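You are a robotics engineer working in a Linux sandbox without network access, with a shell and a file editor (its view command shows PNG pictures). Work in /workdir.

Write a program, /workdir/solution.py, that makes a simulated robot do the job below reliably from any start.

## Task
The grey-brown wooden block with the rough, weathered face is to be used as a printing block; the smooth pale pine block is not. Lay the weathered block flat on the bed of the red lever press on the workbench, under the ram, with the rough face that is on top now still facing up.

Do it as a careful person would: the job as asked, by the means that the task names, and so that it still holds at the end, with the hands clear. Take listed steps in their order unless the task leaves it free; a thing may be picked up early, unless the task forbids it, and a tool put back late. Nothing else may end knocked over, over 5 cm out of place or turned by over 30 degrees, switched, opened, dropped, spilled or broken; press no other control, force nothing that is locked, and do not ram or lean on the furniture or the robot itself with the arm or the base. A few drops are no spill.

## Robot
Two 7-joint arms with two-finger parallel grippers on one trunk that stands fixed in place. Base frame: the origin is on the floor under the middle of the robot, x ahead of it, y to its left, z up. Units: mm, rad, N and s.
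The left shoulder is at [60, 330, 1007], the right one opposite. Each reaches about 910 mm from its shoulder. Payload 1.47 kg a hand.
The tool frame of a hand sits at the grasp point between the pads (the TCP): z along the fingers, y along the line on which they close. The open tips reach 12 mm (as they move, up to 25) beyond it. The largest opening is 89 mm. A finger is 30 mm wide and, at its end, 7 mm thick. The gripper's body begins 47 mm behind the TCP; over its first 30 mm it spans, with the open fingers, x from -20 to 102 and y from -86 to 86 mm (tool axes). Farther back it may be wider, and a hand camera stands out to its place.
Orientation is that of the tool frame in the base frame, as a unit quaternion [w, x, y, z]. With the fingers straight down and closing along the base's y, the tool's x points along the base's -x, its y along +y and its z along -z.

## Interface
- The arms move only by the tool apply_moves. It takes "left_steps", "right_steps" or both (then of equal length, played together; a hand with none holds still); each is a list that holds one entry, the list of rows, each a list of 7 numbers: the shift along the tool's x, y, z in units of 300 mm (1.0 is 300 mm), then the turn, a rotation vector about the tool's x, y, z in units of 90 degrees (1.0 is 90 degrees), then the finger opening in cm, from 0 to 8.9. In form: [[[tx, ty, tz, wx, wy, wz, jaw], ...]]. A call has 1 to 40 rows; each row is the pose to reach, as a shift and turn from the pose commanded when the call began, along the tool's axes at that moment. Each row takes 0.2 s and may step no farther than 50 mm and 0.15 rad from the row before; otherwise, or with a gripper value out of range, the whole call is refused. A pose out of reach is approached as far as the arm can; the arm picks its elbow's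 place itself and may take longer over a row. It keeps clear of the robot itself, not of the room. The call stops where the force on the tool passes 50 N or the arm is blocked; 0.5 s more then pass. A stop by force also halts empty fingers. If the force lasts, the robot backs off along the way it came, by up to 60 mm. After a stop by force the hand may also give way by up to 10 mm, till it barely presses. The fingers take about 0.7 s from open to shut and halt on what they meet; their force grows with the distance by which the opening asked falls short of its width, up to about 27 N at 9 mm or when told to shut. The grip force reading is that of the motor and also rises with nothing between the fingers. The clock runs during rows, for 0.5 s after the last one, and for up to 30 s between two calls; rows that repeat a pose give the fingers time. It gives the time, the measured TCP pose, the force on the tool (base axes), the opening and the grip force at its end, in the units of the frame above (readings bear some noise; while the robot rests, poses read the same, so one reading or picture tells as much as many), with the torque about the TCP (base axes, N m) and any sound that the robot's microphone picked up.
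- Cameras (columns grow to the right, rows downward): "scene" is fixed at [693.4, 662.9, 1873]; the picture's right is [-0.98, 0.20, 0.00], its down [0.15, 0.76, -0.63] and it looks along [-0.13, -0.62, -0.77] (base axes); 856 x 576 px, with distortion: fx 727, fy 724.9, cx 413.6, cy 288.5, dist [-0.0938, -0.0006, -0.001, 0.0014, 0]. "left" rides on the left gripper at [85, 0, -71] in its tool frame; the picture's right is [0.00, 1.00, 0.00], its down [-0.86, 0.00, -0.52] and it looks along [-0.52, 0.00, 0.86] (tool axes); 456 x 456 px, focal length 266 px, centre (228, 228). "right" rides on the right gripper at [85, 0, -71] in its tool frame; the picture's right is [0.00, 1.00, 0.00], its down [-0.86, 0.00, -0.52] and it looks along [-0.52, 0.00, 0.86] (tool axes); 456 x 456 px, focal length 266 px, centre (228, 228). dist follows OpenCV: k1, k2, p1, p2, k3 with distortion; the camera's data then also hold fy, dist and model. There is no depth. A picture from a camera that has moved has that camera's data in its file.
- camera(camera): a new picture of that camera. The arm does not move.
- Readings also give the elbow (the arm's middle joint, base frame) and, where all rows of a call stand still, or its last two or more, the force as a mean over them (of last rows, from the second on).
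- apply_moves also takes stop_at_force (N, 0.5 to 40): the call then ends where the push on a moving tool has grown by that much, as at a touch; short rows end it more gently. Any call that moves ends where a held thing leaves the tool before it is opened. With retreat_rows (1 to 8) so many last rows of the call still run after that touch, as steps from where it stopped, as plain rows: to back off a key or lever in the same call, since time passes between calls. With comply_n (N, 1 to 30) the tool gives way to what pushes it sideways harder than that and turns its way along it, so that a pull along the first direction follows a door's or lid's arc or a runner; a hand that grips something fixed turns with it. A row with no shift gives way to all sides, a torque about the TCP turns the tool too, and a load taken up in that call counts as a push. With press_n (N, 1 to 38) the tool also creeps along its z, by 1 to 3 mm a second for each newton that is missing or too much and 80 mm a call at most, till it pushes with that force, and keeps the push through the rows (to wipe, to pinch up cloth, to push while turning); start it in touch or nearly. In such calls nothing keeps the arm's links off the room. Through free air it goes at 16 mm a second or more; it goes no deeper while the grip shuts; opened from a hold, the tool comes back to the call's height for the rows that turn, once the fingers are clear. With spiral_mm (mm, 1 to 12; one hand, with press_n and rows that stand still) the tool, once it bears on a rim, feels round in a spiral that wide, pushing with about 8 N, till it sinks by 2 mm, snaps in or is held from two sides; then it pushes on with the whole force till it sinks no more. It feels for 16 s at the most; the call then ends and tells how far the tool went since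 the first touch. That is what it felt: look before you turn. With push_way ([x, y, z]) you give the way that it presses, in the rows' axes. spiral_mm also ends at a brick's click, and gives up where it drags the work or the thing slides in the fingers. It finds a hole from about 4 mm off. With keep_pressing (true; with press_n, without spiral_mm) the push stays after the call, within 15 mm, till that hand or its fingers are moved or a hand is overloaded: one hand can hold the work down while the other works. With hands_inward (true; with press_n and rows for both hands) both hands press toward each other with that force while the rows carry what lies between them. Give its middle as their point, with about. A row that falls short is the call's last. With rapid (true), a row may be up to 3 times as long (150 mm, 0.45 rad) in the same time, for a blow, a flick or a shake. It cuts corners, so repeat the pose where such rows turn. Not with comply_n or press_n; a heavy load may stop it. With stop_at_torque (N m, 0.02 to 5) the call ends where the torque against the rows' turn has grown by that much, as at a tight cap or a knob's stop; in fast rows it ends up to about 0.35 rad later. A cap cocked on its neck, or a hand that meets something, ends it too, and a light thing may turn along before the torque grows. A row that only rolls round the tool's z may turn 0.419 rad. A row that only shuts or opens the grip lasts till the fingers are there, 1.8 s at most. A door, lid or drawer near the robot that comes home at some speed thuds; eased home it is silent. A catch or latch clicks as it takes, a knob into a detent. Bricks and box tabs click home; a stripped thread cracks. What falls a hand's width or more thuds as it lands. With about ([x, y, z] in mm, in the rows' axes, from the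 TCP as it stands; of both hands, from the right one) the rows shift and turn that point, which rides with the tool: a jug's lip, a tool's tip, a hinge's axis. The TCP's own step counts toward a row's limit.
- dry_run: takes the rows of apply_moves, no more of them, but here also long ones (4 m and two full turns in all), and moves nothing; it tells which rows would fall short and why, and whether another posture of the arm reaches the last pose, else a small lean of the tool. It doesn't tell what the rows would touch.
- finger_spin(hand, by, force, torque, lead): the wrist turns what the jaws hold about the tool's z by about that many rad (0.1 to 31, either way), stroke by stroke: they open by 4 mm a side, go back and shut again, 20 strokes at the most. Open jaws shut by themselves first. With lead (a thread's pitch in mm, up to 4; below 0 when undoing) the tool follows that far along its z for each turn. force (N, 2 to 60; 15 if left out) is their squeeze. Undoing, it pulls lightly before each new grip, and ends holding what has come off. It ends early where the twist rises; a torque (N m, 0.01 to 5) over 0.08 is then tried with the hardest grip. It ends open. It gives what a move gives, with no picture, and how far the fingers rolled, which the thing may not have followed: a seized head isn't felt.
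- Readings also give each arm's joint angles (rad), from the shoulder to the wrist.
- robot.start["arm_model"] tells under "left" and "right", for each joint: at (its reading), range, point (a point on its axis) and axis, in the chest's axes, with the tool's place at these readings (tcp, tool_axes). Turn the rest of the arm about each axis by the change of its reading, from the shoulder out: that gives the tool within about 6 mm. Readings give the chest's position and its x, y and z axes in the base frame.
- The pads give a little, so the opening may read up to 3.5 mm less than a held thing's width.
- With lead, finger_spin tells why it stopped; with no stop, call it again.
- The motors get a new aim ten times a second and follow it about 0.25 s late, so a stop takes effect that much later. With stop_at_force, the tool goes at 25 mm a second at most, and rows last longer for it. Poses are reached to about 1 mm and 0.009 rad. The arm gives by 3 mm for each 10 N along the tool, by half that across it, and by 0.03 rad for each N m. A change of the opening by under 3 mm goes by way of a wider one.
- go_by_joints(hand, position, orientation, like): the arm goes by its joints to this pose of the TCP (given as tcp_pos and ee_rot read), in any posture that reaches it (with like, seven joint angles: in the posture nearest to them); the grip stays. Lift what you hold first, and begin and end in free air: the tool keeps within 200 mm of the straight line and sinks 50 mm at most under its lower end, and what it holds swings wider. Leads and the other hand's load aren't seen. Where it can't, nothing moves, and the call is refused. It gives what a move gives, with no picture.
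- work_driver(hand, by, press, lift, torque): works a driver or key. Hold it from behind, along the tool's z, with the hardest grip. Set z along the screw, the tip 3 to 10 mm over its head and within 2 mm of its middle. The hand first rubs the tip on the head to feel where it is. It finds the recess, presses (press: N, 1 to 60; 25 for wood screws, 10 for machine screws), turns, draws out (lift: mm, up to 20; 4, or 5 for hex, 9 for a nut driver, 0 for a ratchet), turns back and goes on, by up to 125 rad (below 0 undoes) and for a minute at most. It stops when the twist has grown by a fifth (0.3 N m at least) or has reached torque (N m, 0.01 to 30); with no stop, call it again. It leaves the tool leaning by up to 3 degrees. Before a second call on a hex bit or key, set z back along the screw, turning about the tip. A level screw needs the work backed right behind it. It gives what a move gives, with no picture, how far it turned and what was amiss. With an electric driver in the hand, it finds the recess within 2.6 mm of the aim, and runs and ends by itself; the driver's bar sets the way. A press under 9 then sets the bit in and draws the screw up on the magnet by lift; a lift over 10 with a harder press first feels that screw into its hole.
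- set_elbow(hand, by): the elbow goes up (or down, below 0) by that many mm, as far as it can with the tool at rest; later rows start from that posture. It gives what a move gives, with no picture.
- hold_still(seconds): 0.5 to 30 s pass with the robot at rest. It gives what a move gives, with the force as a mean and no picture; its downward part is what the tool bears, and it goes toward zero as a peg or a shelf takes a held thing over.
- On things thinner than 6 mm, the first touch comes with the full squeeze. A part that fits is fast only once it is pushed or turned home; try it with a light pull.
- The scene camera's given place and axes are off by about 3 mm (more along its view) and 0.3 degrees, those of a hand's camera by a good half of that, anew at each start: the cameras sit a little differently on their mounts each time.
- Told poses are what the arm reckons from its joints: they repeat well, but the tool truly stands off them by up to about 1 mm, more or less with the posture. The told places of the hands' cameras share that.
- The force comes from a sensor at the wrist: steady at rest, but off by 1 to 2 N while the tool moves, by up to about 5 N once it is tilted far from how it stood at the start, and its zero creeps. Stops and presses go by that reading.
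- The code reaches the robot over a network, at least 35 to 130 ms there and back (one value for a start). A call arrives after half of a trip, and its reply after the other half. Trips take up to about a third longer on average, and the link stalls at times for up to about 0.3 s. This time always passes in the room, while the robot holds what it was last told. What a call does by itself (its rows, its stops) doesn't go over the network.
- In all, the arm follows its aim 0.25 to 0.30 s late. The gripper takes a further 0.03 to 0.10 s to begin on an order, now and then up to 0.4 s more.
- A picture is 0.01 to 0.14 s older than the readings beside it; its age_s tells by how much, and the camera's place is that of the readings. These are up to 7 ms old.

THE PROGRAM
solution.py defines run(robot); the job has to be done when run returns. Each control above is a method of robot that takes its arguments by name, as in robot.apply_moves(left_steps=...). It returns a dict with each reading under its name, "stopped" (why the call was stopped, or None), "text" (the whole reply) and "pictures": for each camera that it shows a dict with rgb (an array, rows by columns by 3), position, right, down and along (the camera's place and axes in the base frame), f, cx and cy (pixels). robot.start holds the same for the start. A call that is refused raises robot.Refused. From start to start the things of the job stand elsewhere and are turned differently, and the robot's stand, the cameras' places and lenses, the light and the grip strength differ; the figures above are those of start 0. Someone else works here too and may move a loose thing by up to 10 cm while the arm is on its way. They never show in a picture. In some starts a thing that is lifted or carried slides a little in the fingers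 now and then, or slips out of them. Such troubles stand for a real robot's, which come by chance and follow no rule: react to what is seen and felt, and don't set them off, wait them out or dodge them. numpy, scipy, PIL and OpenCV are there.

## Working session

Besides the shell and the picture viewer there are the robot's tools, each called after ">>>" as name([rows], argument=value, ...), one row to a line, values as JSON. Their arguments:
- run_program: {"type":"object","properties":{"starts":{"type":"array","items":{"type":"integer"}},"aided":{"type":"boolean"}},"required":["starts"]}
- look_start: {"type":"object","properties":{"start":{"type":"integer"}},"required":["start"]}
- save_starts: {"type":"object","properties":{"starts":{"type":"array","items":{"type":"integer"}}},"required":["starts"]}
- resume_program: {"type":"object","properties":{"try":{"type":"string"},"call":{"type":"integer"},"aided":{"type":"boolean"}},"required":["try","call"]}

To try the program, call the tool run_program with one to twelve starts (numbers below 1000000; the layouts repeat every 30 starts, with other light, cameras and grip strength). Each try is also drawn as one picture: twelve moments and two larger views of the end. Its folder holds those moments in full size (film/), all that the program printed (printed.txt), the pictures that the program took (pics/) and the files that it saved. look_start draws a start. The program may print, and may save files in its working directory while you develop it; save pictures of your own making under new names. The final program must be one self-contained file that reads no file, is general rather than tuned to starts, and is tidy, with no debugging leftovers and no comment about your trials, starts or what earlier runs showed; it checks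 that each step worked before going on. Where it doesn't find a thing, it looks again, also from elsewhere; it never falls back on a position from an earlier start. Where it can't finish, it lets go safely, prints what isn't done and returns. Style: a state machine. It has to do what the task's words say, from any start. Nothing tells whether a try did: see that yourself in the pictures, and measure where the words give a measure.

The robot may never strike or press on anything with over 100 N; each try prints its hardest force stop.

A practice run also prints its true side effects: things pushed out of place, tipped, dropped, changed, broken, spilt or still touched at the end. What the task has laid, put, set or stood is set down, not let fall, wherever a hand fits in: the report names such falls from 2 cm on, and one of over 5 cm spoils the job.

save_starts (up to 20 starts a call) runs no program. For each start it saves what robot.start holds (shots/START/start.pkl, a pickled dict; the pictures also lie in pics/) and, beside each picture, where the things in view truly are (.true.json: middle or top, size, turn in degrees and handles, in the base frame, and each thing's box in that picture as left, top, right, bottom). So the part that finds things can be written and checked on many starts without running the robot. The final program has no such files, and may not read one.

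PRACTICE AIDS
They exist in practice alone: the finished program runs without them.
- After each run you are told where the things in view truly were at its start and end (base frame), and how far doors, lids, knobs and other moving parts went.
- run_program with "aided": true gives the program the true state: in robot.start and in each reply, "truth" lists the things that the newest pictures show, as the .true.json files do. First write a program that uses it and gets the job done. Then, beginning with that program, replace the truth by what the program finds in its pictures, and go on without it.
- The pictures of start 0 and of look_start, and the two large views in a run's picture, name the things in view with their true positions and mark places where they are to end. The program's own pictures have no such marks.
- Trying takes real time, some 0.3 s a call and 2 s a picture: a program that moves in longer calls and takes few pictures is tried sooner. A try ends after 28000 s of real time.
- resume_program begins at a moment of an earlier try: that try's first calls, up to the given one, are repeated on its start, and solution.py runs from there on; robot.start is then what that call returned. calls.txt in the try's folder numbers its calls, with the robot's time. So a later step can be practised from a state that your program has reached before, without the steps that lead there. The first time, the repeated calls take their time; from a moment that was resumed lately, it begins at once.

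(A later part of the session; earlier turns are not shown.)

```bash
cd /workdir && ls -la . src runs shots | head -100 && cat src/a_head.py
```

```text
.:
total 80
drwxr-xr-x  7 agent agent  4096 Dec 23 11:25 .
drwxr-xr-x 22 root  root   4096 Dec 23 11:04 ..
-rw-r--r--  1 agent agent  1879 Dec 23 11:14 dev.py
-rw-r--r--  1 agent agent  1897 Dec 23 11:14 k1.py
-rw-r--r--  1 agent agent   691 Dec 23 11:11 m1.py
-rw-r--r--  1 agent agent   543 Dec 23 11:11 m2.py
-rw-r--r--  1 agent agent  2058 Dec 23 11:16 m3.py
-rw-r--r--  1 agent agent  3102 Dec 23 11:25 offplan.py
-rw-r--r--  1 agent agent  1106 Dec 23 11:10 ov.py
drwxr-xr-x  2 agent agent  4096 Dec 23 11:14 pics
drwxr-xr-x 20 agent agent  4096 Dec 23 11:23 runs
drwxr-xr-x 22 agent agent  4096 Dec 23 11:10 shots
-rw-r--r--  1 agent agent   726 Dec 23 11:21 show.py
-rw-r--r--  1 agent agent 17704 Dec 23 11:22 solution.py
drwxr-xr-x  2 agent agent  4096 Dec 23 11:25 src
drwxr-xr-x  3 agent agent  4096 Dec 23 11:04 start0

runs:
total 80
drwxr-xr-x 20 agent agent 4096 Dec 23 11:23 .
drwxr-xr-x  7 agent agent 4096 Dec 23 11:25 ..
drwxr-xr-x  4 agent agent 4096 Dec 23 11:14 002_start16
drwxr-xr-x  4 agent agent 4096 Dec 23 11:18 003_start0
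drwxr-xr-x  4 agent agent 4096 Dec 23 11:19 003_start1
drwxr-xr-x  4 agent agent 4096 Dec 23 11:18 003_start2
drwxr-xr-x  4 agent agent 4096 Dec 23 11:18 003_start3
drwxr-xr-x  4 agent agent 4096 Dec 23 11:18 003_start4
drwxr-xr-x  4 agent agent 4096 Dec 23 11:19 003_start5
drwxr-xr-x  4 agent agent 4096 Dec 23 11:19 003_start6
drwxr-xr-x  4 agent agent 4096 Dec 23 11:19 003_start7
drwxr-xr-x  4 agent agent 4096 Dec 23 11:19 003_start8
drwxr-xr-x  4 agent agent 4096 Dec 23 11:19 003_start9
drwxr-xr-x  4 agent agent 4096 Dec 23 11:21 004_start4
drwxr-xr-x  4 agent agent 4096 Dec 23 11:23 005_start124
drwxr-xr-x  4 agent agent 4096 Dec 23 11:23 005_start154
drwxr-xr-x  4 agent agent 4096 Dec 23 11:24 005_start34
drwxr-xr-x  4 agent agent 4096 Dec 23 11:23 005_start4
drwxr-xr-x  4 agent agent 4096 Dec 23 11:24 005_start64
drwxr-xr-x  4 agent agent 4096 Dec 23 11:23 005_start94

shots:
total 88
drwxr-xr-x 22 agent agent 4096 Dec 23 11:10 .
drwxr-xr-x  7 agent agent 4096 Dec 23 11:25 ..
drwxr-xr-x  3 agent agent 4096 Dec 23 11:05 0
drwxr-xr-x  3 agent agent 4096 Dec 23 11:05 1
drwxr-xr-x  3 agent agent 4096 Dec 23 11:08 10
drwxr-xr-x  3 agent agent 4096 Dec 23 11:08 11
drwxr-xr-x  3 agent agent 4096 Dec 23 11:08 12
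drwxr-xr-x  3 agent agent 4096 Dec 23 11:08 13
drwxr-xr-x  3 agent agent 4096 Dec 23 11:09 14
drwxr-xr-x  3 agent agent 4096 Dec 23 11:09 15
drwxr-xr-x  3 agent agent 4096 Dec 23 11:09 16
drwxr-xr-x  3 agent agent 4096 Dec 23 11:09 17
drwxr-xr-x  3 agent agent 4096 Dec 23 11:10 18
drwxr-xr-x  3 agent agent 4096 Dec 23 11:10 19
drwxr-xr-x  3 agent agent 4096 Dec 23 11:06 2
drwxr-xr-x  3 agent agent 4096 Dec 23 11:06 3
drwxr-xr-x  3 agent agent 4096 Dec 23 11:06 4
drwxr-xr-x  3 agent agent 4096 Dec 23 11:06 5
drwxr-xr-x  3 agent agent 4096 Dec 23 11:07 6
drwxr-xr-x  3 agent agent 4096 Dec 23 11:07 7
drwxr-xr-x  3 agent agent 4096 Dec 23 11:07 8
drwxr-xr-x  3 agent agent 4096 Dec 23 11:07 9

src:
total 52
drwxr-xr-x 2 agent agent  4096 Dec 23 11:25 .
drwxr-xr-x 7 agent agent  4096 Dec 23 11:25 ..
-rw-r--r-- 1 agent agent  6530 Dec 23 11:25 a_head.py
-rw-r--r-- 1 agent agent  9315 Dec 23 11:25 b_robot.py
-rw-r--r-- 1 agent agent 15495 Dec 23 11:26 d_plan.py
-rw-r--r-- 1 agent agent  1097 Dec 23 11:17 t1.py
-rw-r--r-- 1 agent agent  2057 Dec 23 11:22 t2.py
"""Lay the weathered block on the bed of the red lever press, under the ram.

The head of the press leaves no room for a hand from above, so the block is held near one end
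by a leaning hand and brought in level from the front. A block that cannot be taken like that
where it lies is first shifted to a better spot on the bench.

Units are mm and rad, in the base frame.
A "place" of a thing is (x, y, z, yaw, pitch, roll), taken at the middle of its underside.
A "pose" of a tool is (x, y, z, yaw, lean). Its fingers close along a level line; they point
straight down at lean 0, and ahead along the yaw, camera underneath, at a positive lean.
"""
import functools
import itertools
from collections import Counter, namedtuple
from dataclasses import dataclass, replace
from enum import Enum, auto

import cv2
import numpy as np
from scipy.optimize import minimize
from scipy.spatial.transform import Rotation

DEG = np.pi / 180
SIDE = {"left": 1, "right": -1}

# ---------------------------------------------------------------------------------------------
# Shapes of the things, as boxes (low corner, high corner) in each thing's own frame
# ---------------------------------------------------------------------------------------------
BENCH_Z = 860.0
BED_HEIGHT = 30.0
LENGTH, WIDTH, THICKNESS = 120.0, 58.0, 28.0
BLOCK = ((-LENGTH / 2, -WIDTH / 2, 0), (LENGTH / 2, WIDTH / 2, THICKNESS))
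STEEL = ((-70, -12.5, 0), (70, 12.5, 60))

# The press has its origin on the bench under the ram, with x toward its column.
PLATE = ((-85, -80, 0), (135, 80, 14))
BED = ((-50, -60, 14), (50, 60, BED_HEIGHT))
BOLTS = [((x - 9, y - 9, 14), (x + 9, y + 9, 21)) for x in (-72, 122) for y in (-67, 67)]
COLUMN = ((66, -26, 14), (118, 26, 242))
HEAD = ((-31, -28, 182), (68, 28, 244))
RAM = [((-16, -16, 114), (16, 16, 126)), ((-10, -10, 126), (10, 10, 326))]
LEVER = [((9, -56, 196), (43, -28, 230)), ((0, -50, 230), (32, -34, 320)),
         ((-16, -50, 320), (17, -34, 410)), ((-40, -56, 400), (8, -28, 520))]
PRESS_FOOT = [PLATE, BED, *BOLTS]
PRESS_FRAME = [COLUMN, HEAD, *RAM, *LEVER]

VICE = [((-60, -75, 0), (85, 75, 20)), ((-150, -42, 0), (80, 42, 90)),
        ((-105, -62, 55), (30, 62, 130)), ((-245, -15, -30), (-150, 15, 65))]


def turn(yaw, pitch=0.0, roll=0.0):
    """Rotation matrices for (arrays of) yaw, pitch and roll."""
    angles = np.stack(np.broadcast_arrays(yaw, pitch, roll), -1)
    (cy, cp, cr), (sy, sp, sr) = (np.moveaxis(f(angles), -1, 0) for f in (np.cos, np.sin))
    entries = [cy * cp, cy * sp * sr - sy * cr, cy * sp * cr + sy * sr,
               sy * cp, sy * sp * sr + cy * cr, sy * sp * cr - cy * sr,
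               -sp, cp * sr, cp * cr]
    return np.stack(entries, -1).reshape(angles.shape[:-1] + (3, 3))


def tool_axes(pose):
    return turn(pose[..., 3], np.pi - pose[..., 4])


def flat_place(x, y, yaw, z=BENCH_Z):
    return np.array([x, y, z, yaw, 0.0, 0.0])


def to_base(place, points):
    return np.asarray(points, float) @ turn(*place[3:]).T + place[:3]


def to_local(place, points):
    return (np.asarray(points, float) - place[:3]) @ turn(*place[3:])


def moved(pose, ahead=0.0, up=0.0, aside=0.0):
    """A pose or place shifted along its own yaw, upward and to its left."""
    result = np.array(pose, float)
    result[:3] += turn(pose[3]) @ (ahead, aside, up)
    return result


def nearest_angle(angle, near, period=2 * np.pi):
    return angle + period * np.round((near - angle) / period)


def facing(place, yaw):
    """The same place of a block, described from the end that suits this yaw best."""
    result = np.array(place, float)
    result[3] = nearest_angle(place[3], yaw, np.pi)
    result[4:] *= np.sign(np.cos(result[3] - place[3]))
    return result


def box_points(box, spacing):
    """A grid of points that fills a box."""
    ticks = [np.linspace(a, b, int(np.ceil((b - a) / spacing)) + 1) for a, b in zip(*box)]
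    return np.stack(np.meshgrid(*ticks, indexing="ij"), -1).reshape(-1, 3)


class Solids:
    """Placed boxes, for tests of distance and of sight."""

    def __init__(self, placed_boxes):
        axes = [turn(*place[3:]) for place, _ in placed_boxes]
        middles = [to_base(place, np.mean(box, 0)) for place, box in placed_boxes]
        self.axes = np.stack(axes, -1).reshape(3, -1).T.astype(np.float32)
        self.middle = np.stack([m @ a for m, a in zip(middles, axes)], -1)[..., None]
        self.half = np.stack([np.ptp(box, axis=0) / 2 for _, box in placed_boxes], -1)[..., None]
        self.middle, self.half = np.float32(self.middle), np.float32(self.half)

    def _local(self, points):
        """Coordinates indexed by axis, box and point."""
        flat = np.float32(points).reshape(-1, 3)
        return (self.axes @ flat.T).reshape(3, -1, len(flat)) - self.middle

    def distance(self, points):
        """From each point to the nearest box; negative inside one."""
        excess = np.abs(self._local(points)) - self.half
        gap = np.sqrt((np.maximum(excess, 0) ** 2).sum(0)) + np.minimum(excess.max(0), 0)
        return gap.min(0).reshape(np.shape(points)[:-1])

    def hide(self, eye, points):
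        """Whether a box stands between the eye and each point."""
        start = self._local(eye)
        step = 1 / (self._local(points) - start + np.float32(1e-4))
        a, b = (-self.half - start) * step, (self.half - start) * step
        enter, leave = np.minimum(a, b).max(0), np.maximum(a, b).min(0)
        hit = (enter < leave) & (leave > 0) & (enter < 0.99)
        return hit.any(0).reshape(np.shape(points)[:-1])


@dataclass
class World:
    """Places of the things as last seen (None: not seen), and the x of the bench's front edge."""
    press: np.ndarray = None
    block: np.ndarray = None
    steel: np.ndarray = None
    pine: np.ndarray = None
    vice: np.ndarray = None
    edge: float = None

    def obstacles(self, margin=0.0):
        """All but the weathered block, grown by a margin; the press's foot only sideways."""
        things = [(self.press, PRESS_FOOT, 0.0), (self.press, PRESS_FRAME, margin),
                  (self.steel, [STEEL], margin), (self.pine, [BLOCK], margin),
                  (self.vice, VICE, margin)]
        return Solids([(place, box + np.outer((-1, 1), (margin, margin, above)))
                       for place, boxes, above in things if place is not None for box in boxes])

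    def goal(self):
        """The block's place under the ram, a hair short so that it stays off the column."""
        return moved(self.press, ahead=-2.0, up=BED_HEIGHT)
```

```bash
cd /workdir && cat src/b_robot.py
```

```text
# ---------------------------------------------------------------------------------------------
# The robot's shape and its moves
# ---------------------------------------------------------------------------------------------
OPEN = 89.0
FAST, STEADY, SLOW = 40.0, 18.0, 2.0  # mm a row
TURN_RADIUS = 330.0                   # mm of travel that one rad of turning counts for


def fingertip(jaw):
    """How far the tips reach beyond the TCP; they swing forward as they close."""
    return np.sqrt(55.0 ** 2 - (jaw / 2 - 8.9) ** 2) - 30.0


def finger_drop(jaw, lean):
    """How far the lowest corner of the fingers lies under the TCP."""
    return fingertip(jaw) * np.cos(lean) + 15.0 * abs(np.sin(lean))


@functools.cache
def hand_balls(jaw):
    """The hand as balls (x, y, z, radius) in the tool frame."""
    y, tip = jaw / 2, fingertip(jaw)
    finger = [(((-15, y, tip - 42), (15, y + 7, tip)), 15, 0),
              (((-6, y + 8, tip - 46), (6, y + 8, tip - 14)), 12, 6),
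              (((0, y + 14, tip - 56), (0, y + 14, tip - 56)), 1, 10),
              (((0, y + 24, tip - 66), (0, y + 24, tip - 66)), 1, 10),
              (((0, y + 33, tip - 77), (0, y + 33, tip - 77)), 1, 10),
              (((0, 58, -78), (0, 58, -78)), 1, 11),
              (((0, 46, -150), (0, 46, -150)), 1, 16)]
    body = [(((0, -30, -67), (0, 30, -67)), 20, 22),
            (((-12, -27, -120), (12, 27, -95)), 27, 26),
            (((0, 0, -255), (0, 0, -150)), 27, 44),
            (((-59, -17, -118), (-42, 17, -82)), 18, 0),  # box on the back of the gripper
            (((91, 0, -81), (91, 0, -81)), 1, 21),        # camera
            (((62, 0, -102), (62, 0, -102)), 1, 14)]      # its stalk

    def balls(parts):
        return np.array([(*point, radius) for box, spacing, radius in parts
                         for point in box_points(box, spacing)])

    return np.vstack([balls(finger), balls(finger) * (1, -1, 1, 1), balls(body)])


def riding(poses, points):
    """Points of the tool frame in the base frame, for each pose."""
    return points @ np.swapaxes(tool_axes(poses), -1, -2) + poses[..., None, :3]


def travel(a, b):
    return max(np.linalg.norm(b[:3] - a[:3]), TURN_RADIUS * np.linalg.norm(b[3:] - a[3:]))


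def steps(path, size, dwell=0):
    """Poses at most this far apart along a path, without its first; each corner is repeated."""
    poses = []
    for a, b in zip(path, path[1:]):
        poses += [*np.linspace(a, b, int(travel(a, b) / size) + 2)[1:], *[b] * dwell]
    return np.array(poses)


class Chain:
    """An arm's kinematics, to foresee the postures that it takes along a path."""

    def __init__(self, start, hand):
        model = start["arm_model"][hand]
        chest, origin = np.array(start["chest axes"]), np.array(start["chest position"])
        self.side = SIDE[hand]
        self.rest = np.array(model["at"])
        self.points = np.array(model["point"] + [model["tcp"]]) @ chest + origin
        self.axes = np.array(model["axis"]) @ chest
        self.tool = (np.array(model["tool_axes"]) @ chest).T
        self.low, self.high = (np.array(model["range"]) + (0.04, -0.04)).T
        self.low[3] = 0.7  # the elbow is never quite stretched
        self.shoulder = self.points[0]

    def heading(self, point):
        return np.arctan2(point[1] - self.shoulder[1], point[0] - self.shoulder[0])

    def may_reach(self, poses):
        """A quick test that only rules out what is plainly too far."""
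        wrist = poses[..., :3] - 247 * tool_axes(poses)[..., 2]
        return np.linalg.norm(wrist - self.shoulder, axis=-1) < 718

    def forward(self, joints):
        """For rows of joint angles: the joints' points and the TCP, their axes, the tool axes."""
        angles = (joints - self.rest)[..., None] * self.axes
        turns = Rotation.from_rotvec(angles.reshape(-1, 3)).as_matrix().reshape(-1, 7, 3, 3)
        for i in range(1, 7):
            turns[:, i] = turns[:, i - 1] @ turns[:, i]
        links = np.einsum("njab,jb->nja", turns, np.diff(self.points, axis=0))
        points = self.shoulder + np.cumsum(np.concatenate([0 * links[:, :1], links], 1), 1)
        return points, np.einsum("njab,jb->nja", turns, self.axes), turns[:, 6] @ self.tool

    def _step(self, joints, position, orientation):
        """The least change of the joints toward a pose, and the error before it."""
        (points,), (axes,), (tool,) = self.forward(joints[None])
        spin = orientation @ tool.T
        error = np.r_[(position - points[7]) / 300, (spin - spin.T)[(2, 0, 1), (1, 2, 0)] / 2]
        jacobian = np.vstack([np.cross(axes, points[7] - points[:7]).T / 300, axes.T])
        for _ in range(2):
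            change = jacobian.T @ np.linalg.solve(jacobian @ jacobian.T + 1e-4 * np.eye(6), error)
            stuck = ((joints <= self.low) & (change < 0)) | ((joints >= self.high) & (change > 0))
            if not stuck.any():
                break
            jacobian[:, stuck] = 0
        return change / max(1.0, np.abs(change).max() / 0.15), np.linalg.norm(error)

    def follow(self, joints, poses):
        """The joint angles at each of these poses, or None if the arm falls short."""
        postures = []
        for position, orientation in zip(poses[:, :3], tool_axes(poses)):
            for _ in range(6):
                change, error = self._step(joints, position, orientation)
                joints = np.clip(joints + change, self.low, self.high)
                if error < 0.006:
                    break
            else:
                return None
            postures.append(joints)
        return np.array(postures)

    def forearm(self, postures):
        """Middles of balls, about 50 mm in radius, that cover the wrist, forearm and elbow."""
        points, axes, _ = self.forward(postures)
        wrist, back, bulge = points[:, 4], self.side * axes[:, 4], self.side * axes[:, 5]
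        balls = [wrist + along * back + out * bulge for along, out in
                 ((0, -20), (0, 55), (50, 60), (100, 45), (160, 0), (210, 0), (260, 0))]
        balls.append(wrist + 310 * back + 70 * self.side * axes[:, 3])
        return np.stack(balls + [points[:, 3]], 1)


class Arm:
    """One arm of the robot. Both arms share the dict of the newest readings."""

    def __init__(self, robot, hand, readings):
        self.robot, self.hand, self.readings = robot, hand, readings
        self.chain = Chain(robot.start, hand)
        self.jaw = OPEN
        self.home = np.array([340, 300 * SIDE[hand], 1170, 20 * DEG * SIDE[hand], 0])
        postures = self.chain.follow(self.joints, steps([self.pose, self.home], FAST))
        self.home_joints = self.joints if postures is None else postures[-1]

    def read(self, name):
        return np.array(self.readings[f"{self.hand}_{name}"], float)

    @property
    def axes(self):
        return Rotation.from_quat(np.roll(self.read("ee_rot"), -1)).as_matrix()

    @property
    def joints(self):
        return self.read("joint angles")

    @property
    def pose(self):
        """The measured pose, with the yaw counted on as the last joint is wound."""
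        axes = self.axes
        yaw = np.arctan2(-axes[0, 1], axes[1, 1])
        lean = np.arctan2(axes[:, 2] @ turn(yaw)[:, 0], -axes[2, 2])
        wound = SIDE[self.hand] * (np.pi + self.joints[6])
        return np.r_[self.read("tcp_pos"), nearest_angle(yaw, wound), lean]

    def _rows(self, poses):
        shifts = (poses[:, :3] - self.read("tcp_pos")) @ self.axes / 300
        turns = Rotation.from_matrix(self.axes.T @ tool_axes(poses)).as_rotvec() / (np.pi / 2)
        rows = np.column_stack([shifts, turns, np.full(len(poses), self.jaw / 10)])
        return {f"{self.hand}_steps": [rows.tolist()]}

    def _play(self, poses, **options):
        for part in np.array_split(poses, -(-len(poses) // 40)):
            self.readings.update(self.robot.apply_moves(**self._rows(part), **options))
            if self.readings["stopped"]:
                return False
        return True

    def move(self, path, speed, **options):
        """Go through the poses of a path; tell whether the tool got to its end."""
        poses = steps([self.pose, *path], speed, dwell=1)[:-1]
        return self._play(poses, **options) and travel(self.pose, path[-1]) < 12

    def set_jaw(self, jaw):
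        self.jaw = jaw
        self._play(np.array([self.pose] * 3))

    def can_go(self, path):
        """Ask the robot itself whether it can follow a path."""
        path = [self.pose, *path]
        size = max(60.0, sum(map(travel, path, path[1:])) / (40 - len(path)))
        return "fall short" not in self.robot.dry_run(**self._rows(steps(path, size)))["text"]

    def raise_elbow(self):
        """At home, bring the arm back to its easy posture if the elbow has sunk."""
        if self.read("elbow")[2] < self.chain.shoulder[2] + 200:
            quaternion = np.roll(Rotation.from_matrix(tool_axes(self.home)).as_quat(), 1)
            try:
                reply = self.robot.go_by_joints(
                    hand=self.hand, position=self.home[:3].tolist(),
                    orientation=quaternion.tolist(), like=self.chain.rest.tolist())
            except self.robot.Refused:
                reply = self.robot.set_elbow(hand=self.hand, by=100)
            self.readings.update(reply)
```

```bash
cd /workdir && cat src/d_plan.py
```

```text
# ---------------------------------------------------------------------------------------------
# Planning
# ---------------------------------------------------------------------------------------------
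ROOMY, TIGHT = 12.0, 6.0   # margins kept round other things
HIGH, LOW = 110.0, 50.0    # heights over the grip at which a descent begins and pauses
CARRY_Z = BENCH_Z + BED_HEIGHT + 12
EDGE_GAP = 55.0            # the block's middle stays this far behind the edge of the bench
NOSE_UP = 10 * DEG         # lets the block pass over the bed even if it sags in the fingers
DRAW_JAW = 14.0
BLOCK_POINTS = box_points(BLOCK, 15)


class Grip(namedtuple("Grip", "along up lean")):
    """Where the TCP is in the block's frame, and how the tool leans while the block is level."""

    @classmethod
    def deep(cls, along, lean_degrees):
        """A grip across the block that reaches almost down to its underside."""
        return cls(along, 3.0 + finger_drop(WIDTH - 2, lean_degrees * DEG), lean_degrees * DEG)

    def pose(self, place):
        return np.r_[to_base(place, (self.along, 0, self.up)), place[3], self.lean - place[4]]

    def place(self, pose):
        angles = (pose[3], self.lean - pose[4], 0.0)
        return np.r_[pose[:3] - turn(*angles) @ (self.along, 0, self.up), angles]


LAYING_GRIPS = [Grip.deep(-34, 35), Grip.deep(-44, 30)]
SHIFTING_GRIPS = [Grip.deep(*pair) for pair in sorted(
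    itertools.product((0, -20, 20, -38, 38), (0, 12, -12, 24, -24, 35, -35, -48)),
    key=lambda pair: abs(pair[0]) + 0.7 * abs(pair[1]))]


class Kind(Enum):
    LAY = auto()    # carry the block under the ram
    SHIFT = auto()  # carry it to a spot where a laying grip fits
    DRAW = auto()   # slide it with the fingertips to where it can be gripped


@dataclass
class Job:
    kind: Kind
    arm: Arm
    jaw: float
    approach: list            # poses up to the pause just over the block
    contact: np.ndarray       # the pose in which the fingers take the block
    route: list               # the block's places from where it lies to just over its goal
    grip: Grip = None


def entering(goal):
    """The block's places from in front of the press to just over the bed."""
    raised = np.array([0, 0, 0, 0, -NOSE_UP, 0])
    return [moved(goal, -135, 26) + raised, moved(goal, -16, 26) + raised, moved(goal, 0, 7)]


def unrolled(place):
    """The place that the block takes when the closing fingers square it about its long axis."""
    middle = to_base(place, (0, 0, THICKNESS / 2))
    return np.r_[middle - turn(*place[3:5]) @ (0, 0, THICKNESS / 2), place[3:5], 0.0]


def lifted(place):
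    return moved(place, up=max(CARRY_Z - place[2], 7.0))


class Planner:
    """Finds jobs whose every move is in reach and keeps a margin from all other things."""

    def __init__(self, world, arms, margin):
        self.world, self.arms, self.margin = world, arms, margin
        self.obstacles = world.obstacles(margin)
        self.snug = world.obstacles(min(margin, 4.0))
        self.bare = world.obstacles()
        self.jaw = WIDTH + (20 if margin >= ROOMY else 11)

    # -- checks --
    @staticmethod
    def _berth(poses, most):
        """A wider berth that grows with the distance from both ends of a path."""
        way = np.r_[0, np.cumsum(np.linalg.norm(np.diff(poses[:, :3], axis=0), axis=1))]
        return np.clip(0.25 * (np.minimum(way, way[-1] - way) - 40), 0, most)[:, None]

    @staticmethod
    def hand_clear(poses, jaw, solids, berth=0.0):
        balls = hand_balls(jaw)
        points = riding(poses, balls[:, :3])
        return bool(((solids.distance(points) > balls[:, 3] + berth)
                     & (points[..., 2] - balls[:, 3] > BENCH_Z - 1)).all())

    def trace(self, arm, joints, path, jaw, solids=None, berth=20.0):
        """The joint angles at the end of a path, or None if it is blocked or out of reach."""
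        solids = solids or self.obstacles
        if joints is None or not arm.chain.may_reach(np.array(path[1:])).all():
            return None
        poses = steps(path, 16)
        if not self.hand_clear(poses, jaw, solids, self._berth(poses, berth)):
            return None
        postures = arm.chain.follow(joints, steps(path, 45))
        if postures is None:
            return None
        balls = arm.chain.forearm(postures)
        clear = (self.bare.distance(balls) > 62 + self.margin) & (balls[..., 2] > BENCH_Z + 90)
        return postures[-1] if clear.all() else None

    def block_clear(self, route, berth=18.0):
        """Whether the block stays over the bench and comes no nearer to things than it must."""
        places = np.vstack([route[0], steps(route, 16)])
        points = BLOCK_POINTS @ np.swapaxes(turn(*places[:, 3:].T), 1, 2) + places[:, None, :3]
        gap = self.bare.distance(points)
        least = np.minimum(min(gap[0].min() - 1.5, 4.0) + self._berth(places, 99), berth)
        front = min(self.world.edge + EDGE_GAP, places[0, 0] - 1)
        return bool((gap > least).all() and places[:, 0].min() > front)

    def room_at(self, place):
        return self.bare.distance(to_base(place, BLOCK_POINTS)).min()

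    # -- the empty hand --
    def transit(self, arm, joints, start, end, jaw):
        """A path through the air, without its start, and the joint angles at its end."""
        back, top = self.world.edge - 70, BENCH_Z + 260
        over_start, over_end = (np.r_[p[:2], max(p[2], top), p[3:]] for p in (start, end))
        near_start, near_end = (np.r_[min(p[0], back), p[1:4], 0] for p in (over_start, over_end))
        for vias in ([], [over_start, over_end], [near_start, near_end]):
            reached = self.trace(arm, joints, [start, *vias, end], jaw, berth=30)
            if reached is not None:
                return [*vias, end], reached
        return None, None

    def rises(self, pose, jaw, solids):
        """Free ways up from a pose, straight or slanting toward the robot, as (low, high)."""
        back = -turn(self.world.press[3])[:2, 0]
        for slant in (0.0, 0.6, 1.3):
            low, high = (pose + np.r_[slant * h * back, h, 0, 0] for h in (LOW, HIGH))
            poses = steps([pose, high], 10)
            if self.hand_clear(poses, jaw, solids) and self.hand_clear(
                    poses[poses[:, 2] >= low[2]], jaw, self.obstacles):
                yield low, high

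    def approach(self, arm, contact, jaw, from_home=False):
        """The path to the pause over a contact pose, and the joint angles at the contact."""
        if arm.chain.may_reach(contact) and self.hand_clear(contact, jaw, self.obstacles):
            start, joints = (arm.home, arm.home_joints) if from_home else (arm.pose, arm.joints)
            for low, high in itertools.islice(self.rises(contact, jaw, self.obstacles), 1):
                path, joints = self.transit(arm, joints, start, high, jaw)
                joints = self.trace(arm, joints, [high, contact], jaw, berth=0)
                if joints is not None:
                    return [*path, low], joints
        return None, None

    def way_home(self, arm):
        pose = arm.pose
        tops = [pose] if pose[2] > BENCH_Z + 200 else [
            high for _, high in self.rises(pose, arm.jaw, self.snug)]
        for top in tops:
            joints = self.trace(arm, arm.joints, [pose, top], arm.jaw, self.snug, berth=0)
            path, _ = self.transit(arm, joints, top, arm.home, arm.jaw)
            if path:
                return [top, *path]
        return None

    def picks(self, place, grips, from_home=False):
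        """Ways to grip the block at a place, as (job without a route yet, joint angles)."""
        options = []
        for (rank, grip), arm, end in itertools.product(enumerate(grips), self.arms, (0, np.pi)):
            easiest = arm.chain.heading(place) + SIDE[arm.hand] * 30 * DEG
            yaw = nearest_angle(place[3] + end, easiest + SIDE[arm.hand] * 125 * DEG)
            stretch = np.linalg.norm(place[:3] - arm.chain.shoulder)
            cost = rank / 4 + abs(yaw - easiest) + stretch / 200
            options.append((cost, arm, grip, unrolled(facing(place, yaw))))
        for _, arm, grip, held in sorted(options, key=lambda option: option[0]):
            contact = grip.pose(held)
            path, joints = self.approach(arm, contact, self.jaw, from_home)
            if path:
                yield Job(Kind.SHIFT, arm, self.jaw, path, contact, [held], grip), joints

    # -- the hand with the block --
    def carry(self, job, joints, ending, detours=True):
        """A low route, round other things, from the job's first place through the ending."""
        first, last = lifted(job.route[0]), ending[0]
        ways = [[]]
        if detours:
            middle, lane = (first + last) / 2, self.world.edge + EDGE_GAP + 5
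            spots = [first[:2], last[:2], (last[0], first[1]), (lane, middle[1])]
            spots += [middle[:2] + reach * turn(angle)[:2, 0] for reach in (45, 90)
                      for angle in np.arange(8) * np.pi / 4]
            ways += [[flat_place(*spot, yaw, first[2])]
                     for spot in spots for yaw in (first[3], last[3])]
        for way in ways:
            route = [job.route[0], first, *way, *ending]
            if self.block_clear(route):
                reached = self.trace(job.arm, joints, list(map(job.grip.pose, route)), WIDTH,
                                     berth=8)
                if reached is not None:
                    return route, reached
        return None, None

    def fits_press(self, job, joints, places):
        poses = list(map(job.grip.pose, places))
        return self.trace(job.arm, joints, poses, WIDTH, self.snug, berth=0) is not None

    def laying(self, job, joints, detours=True):
        """The job with a route that ends under the ram, or None."""
        start, goal = job.route[0], self.world.goal()
        way_in = entering(goal)
        if not job.arm.chain.may_reach(job.grip.pose(goal)):
            return None
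        if abs(start[2] - goal[2]) < 4 and abs(start[4]) < 4 * DEG:
            route = [start, lifted(start), way_in[-1]]
            if self.block_clear(route, berth=3) and self.fits_press(job, joints, [*route, goal]):
                return replace(job, kind=Kind.LAY, route=route)
        before = moved(goal, -135, CARRY_Z - goal[2])
        direct = list(map(job.grip.pose, (start, before, goal)))
        if job.arm.chain.follow(joints, steps(direct, 45)) is None:
            return None
        route, joints = self.carry(job, joints, [before], detours)
        if route and self.fits_press(job, joints, [before, *way_in, goal]):
            return replace(job, kind=Kind.LAY, route=route + way_in)
        return None

    def spots(self):
        """Free places on the bench, each with a lazy test of whether the block can be laid
        from there."""
        def test(place):
            return functools.cache(lambda: any(
                self.laying(*pick, detours=False)
                for pick in self.picks(place, LAYING_GRIPS[:1], from_home=True)))

        press, wide = self.world.press, self.world.obstacles(self.margin + 6)
        places = [flat_place(self.world.edge + depth, press[1] + aside, press[3] + yaw * DEG)
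                  for depth in (80, 120, 160, 200) for aside in range(-385, 246, 35)
                  for yaw in (0, -25, 25)]
        return [(place, test(place)) for place in places if self.room_at(place) > 20
                and self.hand_clear(LAYING_GRIPS[0].pose(place), self.jaw, wide)]

    def shifting(self, job, joints, detours):
        """The job with a route to a spot from where the block can be laid, or None."""
        start, options = job.route[0], []
        for (place, is_good), other_end in itertools.product(self.spots, (False, True)):
            goal = facing(place, start[3])
            goal[3] += other_end * np.pi * np.sign(start[3] - goal[3])
            if job.arm.chain.may_reach(job.grip.pose(goal)):
                cost = (np.linalg.norm(goal[:2] - start[:2]) + 60 * abs(goal[3] - start[3])
                        + np.linalg.norm(goal[:2] - entering(self.world.goal())[0][:2])
                        + 100 * abs(place[3] - self.world.press[3]))
                options.append((cost, goal, is_good))
        options.sort(key=lambda option: option[0])
        usable = (goal for _, goal, is_good in options[:60]
                  if self.hand_clear(job.grip.pose(goal), job.jaw, self.obstacles) and is_good())
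        for goal in itertools.islice(usable, 3 if detours else 12):
            route, _ = self.carry(job, joints, [lifted(goal), moved(goal, up=20)], detours)
            if route:
                return replace(job, kind=Kind.SHIFT, route=route)
        return None

    # -- whole jobs --
    def layings(self):
        jobs = (self.laying(*pick) for pick in self.picks(self.world.block, LAYING_GRIPS))
        return filter(None, jobs)

    def shiftings(self):
        first, again = itertools.tee(self.picks(self.world.block, SHIFTING_GRIPS))
        return filter(None, itertools.chain(
            (self.shifting(*pick, detours=False) for pick in itertools.islice(first, 12)),
            (self.shifting(*pick, detours=True) for pick in itertools.islice(again, 4))))

    def drawings(self):
        block = self.world.block
        shifts = [np.r_[-way * turn(angle * DEG)[:2, 0], 0, 0, 0, 0]
                  for way in range(40, 260, 20) for angle in sorted(range(-170, 190, 10), key=abs)]
        for shift in shifts:
            goal = flat_place(*(block + shift)[:2], block[3])
            short = goal - 10 * shift / np.linalg.norm(shift)
            if (self.room_at(goal) > 15 and self.block_clear([block, block + shift], berth=8)
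                    and any(self.picks(short, SHIFTING_GRIPS[:20], from_home=True))):
                yield from self.drawing(shift)

    def drawing(self, shift):
        """Jobs that slide the block by a shift, with the fingertips on its top."""
        block = self.world.block
        arms = sorted(self.arms, key=lambda arm: np.linalg.norm(block[:3] - arm.chain.shoulder))
        for nearer, lean, arm, veer in itertools.product(
                (0, 16), (15, 35, 45, -60), arms, (12, 35, -12)):
            heading = arm.chain.heading(block)
            spot = to_base(block, (0, 0, THICKNESS)) - nearer * turn(heading)[:, 0]
            yaw = heading + SIDE[arm.hand] * (veer * DEG + (np.pi if lean < 0 else 0))
            contact = np.r_[spot, yaw, lean * DEG]
            contact[:3] -= tool_axes(contact) @ (15 * np.sign(lean), 0, fingertip(DRAW_JAW))
            path, joints = self.approach(arm, contact, DRAW_JAW)
            if self.trace(arm, joints, [contact, contact + shift[:5]], DRAW_JAW,
                          berth=0) is not None:
                yield Job(Kind.DRAW, arm, DRAW_JAW, path, contact, [block, block + shift])


def choose_job(world, arms):
    """The most direct job that both the model and the robot's own dry run allow, or None."""
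    roomy, tight = Planner(world, arms, ROOMY), Planner(world, arms, TIGHT)
    for search in (roomy.layings, tight.layings, roomy.shiftings, tight.shiftings,
                   roomy.drawings, tight.drawings):
        for job in itertools.islice(search(), 5):
            onward = list(map(job.grip.pose, job.route[1:])) if job.grip else []
            if job.arm.can_go([*job.approach, job.contact, *onward]):
                return job
    return None
```

```bash
cd /workdir && cat dev.py show.py offplan.py src/t2.py; nproc; free -g
```

```text
import pickle,json,numpy as np,cv2
from scipy.spatial.transform import Rotation as Rot
def load(s):
    d=pickle.load(open(f'shots/{s}/start.pkl','rb'));T={}
    for c in ['scene','left','right']:
        for x in json.load(open(f'shots/{s}/pics/000_{c}.true.json'))['things']: T[x['name']]=x
    return d,T
def proj(c,P):
    P=np.asarray(P,float)-np.asarray(c['position'])
    z=P@np.asarray(c['along']);x=P@np.asarray(c['right'])/z;y=P@np.asarray(c['down'])/z
    if c.get('dist') is not None:
        k1,k2,p1,p2,k3=c['dist'];r=x*x+y*y;g=1+k1*r+k2*r*r+k3*r**3
        x,y=x*g+2*p1*x*y+p2*(r+2*x*x),y*g+p1*(r+2*y*y)+2*p2*x*y
    return np.stack([c['cx']+c['f']*x,c['cy']+c.get('fy',c['f'])*y],-1)
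def q2R(q): return Rot.from_quat([q[1],q[2],q[3],q[0]]).as_matrix()
def boxedges(lo,hi):
    C=np.array([[x,y,z] for x in(lo[0],hi[0]) for y in(lo[1],hi[1]) for z in(lo[2],hi[2])],float)
    return np.array([(C[i],C[j]) for i in range(8) for j in range(i+1,8) if bin(i^j).count('1')==1])
def crop(c,pts,edges=None,size=850,pad=10):
    uv=proj(c,pts);lo=uv.min(0)-pad;hi=uv.max(0)+pad;m=(lo+hi)/2;w=(hi-lo).max();k=size/w;o=m-w/2
    im=cv2.warpAffine(np.ascontiguousarray(c['rgb'][:,:,::-1]),np.array([[k,0,(0.5-o[0])*k-.5],[0,k,(0.5-o[1])*k-.5]]),(size,size),flags=cv2.INTER_CUBIC)
    im=(255*(im/255.)**0.7).astype(np.uint8)
    if edges is not None:
        for e in edges:
            a,b=((proj(c,e)-o)*k-.5)*16
            cv2.line(im,tuple(a.astype(int)),tuple(b.astype(int)),(0,255,0),1,cv2.LINE_AA,4)
    return im
def tile(ims,n,name):
    ims=list(ims)
    while len(ims)%n: ims.append(ims[0]*0)
    cv2.imwrite(name,np.vstack([np.hstack(ims[i:i+n]) for i in range(0,len(ims),n)]))
def pic(path):
    c=json.load(open(path+'.json'));c['rgb']=cv2.imread(path+'.png')[:,:,::-1].copy()
    for k in ['position','right','down','along']: c[k]=np.array(c[k])
    return c
from dev import *
import sys,glob
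D=sys.argv[1]; sel=sys.argv[2:]
F=[f for f in sorted(glob.glob(D+'/pics/*.png')) if (not sel and '/000_' not in f) or any('/'+s in f for s in sel)]
ims=[]
for f in F:
    im=cv2.imread(f)
    if 'scene' in f:
        import re
        T=load(int(re.search(r'start(\d+)',D).group(1))%30)[1] if int(re.search(r'start(\d+)',D).group(1))%30<20 else None
        o=np.array(T['arbor press bed']['top'] if T else [750,100,890.])
        im=crop(pic(f[:-4]),boxedges((-200,-200,-30),(60,60,120)).reshape(-1,3)+o,size=380)
    im=cv2.resize(im,(380,380),interpolation=cv2.INTER_AREA);cv2.putText(im,f.split('/')[-1][:-4],(5,18),0,.6,(0,255,0),2);ims.append(im)
tile(ims,min(5,len(ims)),'pics/a.png')
import sys,time,pickle,glob,os
os.environ['OMP_NUM_THREADS']=os.environ['OPENBLAS_NUM_THREADS']='1'
import numpy as np
exec(''.join(open('src/'+f).read() for f in ['a_head.py','b_robot.py','d_plan.py']))
class Fake:
    start=pickle.load(open('shots/0/start.pkl','rb'))
    def dry_run(s,**k): return {'text':''}
def arms_home():
    rd=dict(Fake.start);A=[Arm(Fake(),h,rd) for h in SIDE]
    for a in A:
        rd[a.hand+'_tcp_pos']=a.home[:3];rd[a.hand+'_joint angles']=a.home_joints
        rd[a.hand+'_ee_rot']=np.roll(Rotation.from_matrix(tool_axes(a.home)).as_quat(),1)
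    return A
def mk(X,Y,b,st,pi):
    return World(flat_place(X,Y,0),b,flat_place(st[0],st[1],98*DEG),flat_place(pi[0],pi[1],0),flat_place(X-100,Y-550,0),X-200)
L={0:(770,50,(739,-180,70),(827,-270),(857,230)),1:(720,50,(584,-96,56),(652,-270),(682,230)),2:(720,100,(560,79,60),(570,-220),(600,280)),3:(820,200,(760,-167,-141),(861,-120),(891,380)),4:(720,150,(630,21,180),(620,-139),(650,361)),5:(720,50,(617,-265,-90),(688,-270),(718,230)),6:(720,100,(570,-161,97),(658,-220),(688,280)),7:(770,50,(819,-173,-66),(712,-270),(742,230)),8:(720,100,(750,-178,139),(620,-268),(650,232)),9:(820,100,(674,-63,-112),(720,-283),(750,217)),10:(720,150,(755,-29,-19),(677,-170),(707,330)),11:(820,100,(661,-79,66),(850,-220),(880,280)),12:(720,100,(601,-27,12),(565,-220),(595,280)),13:(720,100,(761,-124,-132),(620,-175),(650,325)),14:(720,100,(691,-62,-22),(750,-220),(780,280)),15:(770,100,(623,-184,-140),(740,-220),(770,280)),16:(720,150,(639,-17,-74),(620,-205),(650,295)),17:(720,150,(613,-88,-41),(760,-170),(790,330)),18:(770,100,(663,-40,110),(810,-220),(840,280)),19:(770,50,(742,-273,38),(622,-270),(652,230))}
def layout(s):
    X,Y,b,st,pi=L[s];return mk(X,Y,flat_place(b[0],b[1],b[2]*DEG),st,pi)
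def solve(w):
    A=arms_home();out=[];ok=False
    for i in range(5):
        t=time.time();j=choose_job(w,A);t=time.time()-t
        if j is None: out.append(f'NONE {t:.1f}s');break
        e=j.route[-1]
        out.append(f"{j.kind.name} {j.arm.hand[0]} j{j.jaw:.0f} a{j.grip.along if j.grip else 0} y{j.contact[3]/DEG:.0f} l{j.contact[4]/DEG:.0f} n{len(j.approach)},{len(j.route)}"+(f" >{e[0]:.0f},{e[1]:.0f},{e[3]/DEG:.0f}" if j.kind!=Kind.LAY else '')+f" {t:.1f}s")
        if j.kind==Kind.LAY: ok=True;break
        w=replace(w,block=flat_place(e[0],e[1],e[3]))
    return ok,out
if __name__=='__main__':
    if len(sys.argv)==1:
        for s in L: print(s,*solve(layout(s)))
    else:
        rng=np.random.default_rng(int(sys.argv[1]));C=Counter()
        while sum(C.values())<int(sys.argv[2]):
            s=int(rng.integers(20));w=layout(s);a=rng.uniform(0,7);r=rng.uniform(0,110)
            w.block=np.round(w.block+[r*np.cos(a),r*np.sin(a),0,rng.uniform(-1.6,1.6),0,0],2)
            if w.obstacles().distance(to_base(w.block,box_points(BLOCK,5))).min()<3 or w.block[0]<w.edge+35: continue
            t=time.time();ok,out=solve(w);t=time.time()-t;C[tuple(o.split()[0] for o in out)]+=1
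            if not ok or len(out)>3 or t>15: print(s,w.block[:2],round(w.block[3]/DEG),out,flush=True)
        print(C)
import pickle
def run(robot):
    rd=dict(robot.start); A={h:Arm(robot,h,rd) for h in SIDE}; T={}; log=[]
    def upd(r):
        for x in r.get('truth',[]): T[x['name']]=x
    upd(robot.start)
    def snap(tag,cams):
        for c in cams:
            r=robot.camera(camera=c); upd(r)
            log.append((tag,c,r['pictures'][c],{k:v for k,v in rd.items() if k not in('pictures','text')},dict(T)))
    def say(t,a): print(t,rd['clock'],rd['stopped'],np.round(a.pose[:3],1),np.round(a.pose[3:]/DEG,1),a.read('finger_gap'),a.read('grasp_force'),a.read('wrist_force'),a.read('moment'),a.joints,a.read('elbow'))
    def blk():
        b=T['weathered block']; print('   block',b['centre'],b['yaw'],b['tilt']); return flat_place(*b['centre'][:2],b['yaw']*DEG)
    X,Y,_=T['arbor press bed']['top']

    a=A['right'];A['left'].move([A['left'].home],FAST)
    def say(t,a):
        upd(rd);b=T['weathered block']
        print(t,rd['clock'],(rd['stopped'] or '')[28:60],np.round(a.pose[:3]).tolist(),'rel',np.round(b['centre']-a.pose[:3]).tolist(),b['yaw'],b['tilt'],a.read('finger_gap'),a.read('grasp_force'),a.read('wrist_force')[2])
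    b=facing(blk(),0); lean=35*DEG; a.jaw=76
    up=3+finger_drop(56,lean)
    g=moved(np.r_[b[:4],lean],ahead=-34,up=up)
    a.move([moved(g,up=100)],FAST);snap('hover',['right','scene'])
    b=facing(blk(),0);g=moved(np.r_[b[:4],lean],ahead=-34,up=up)
    a.move([moved(g,up=100),moved(g,up=35)],FAST);a.move([g],5,stop_at_force=8)
    a.set_jaw(42);say('shut',a)
    a.move([moved(g,up=42)],STEADY);say('lift',a)
    e=np.array([X-36,Y,890+up,0,lean]);N=np.array([0,0,0,0,10*DEG])
    a.move([moved(e,-135,12)],STEADY);say('entry',a);snap('entry',['right','scene'])
    a.move([moved(e,-135,20)+N,moved(e,-5,20)+N],STEADY);say('in',a);snap('in',['right','scene'])
    a.move([moved(e,0,8)],10);say('level',a)
    a.move([moved(e,0,-5)],SLOW,stop_at_force=6);say('set',a)
    a.set_jaw(76)
    a.move([moved(e,-70,10),moved(e,-120,100)],STEADY);snap('out',['right','scene']);blk()
    pickle.dump(log,open('log.pkl','wb'))
2
               total        used        free      shared  buff/cache   available
Mem:               3           0           3           0           0           3
Swap:              0           0           0
```

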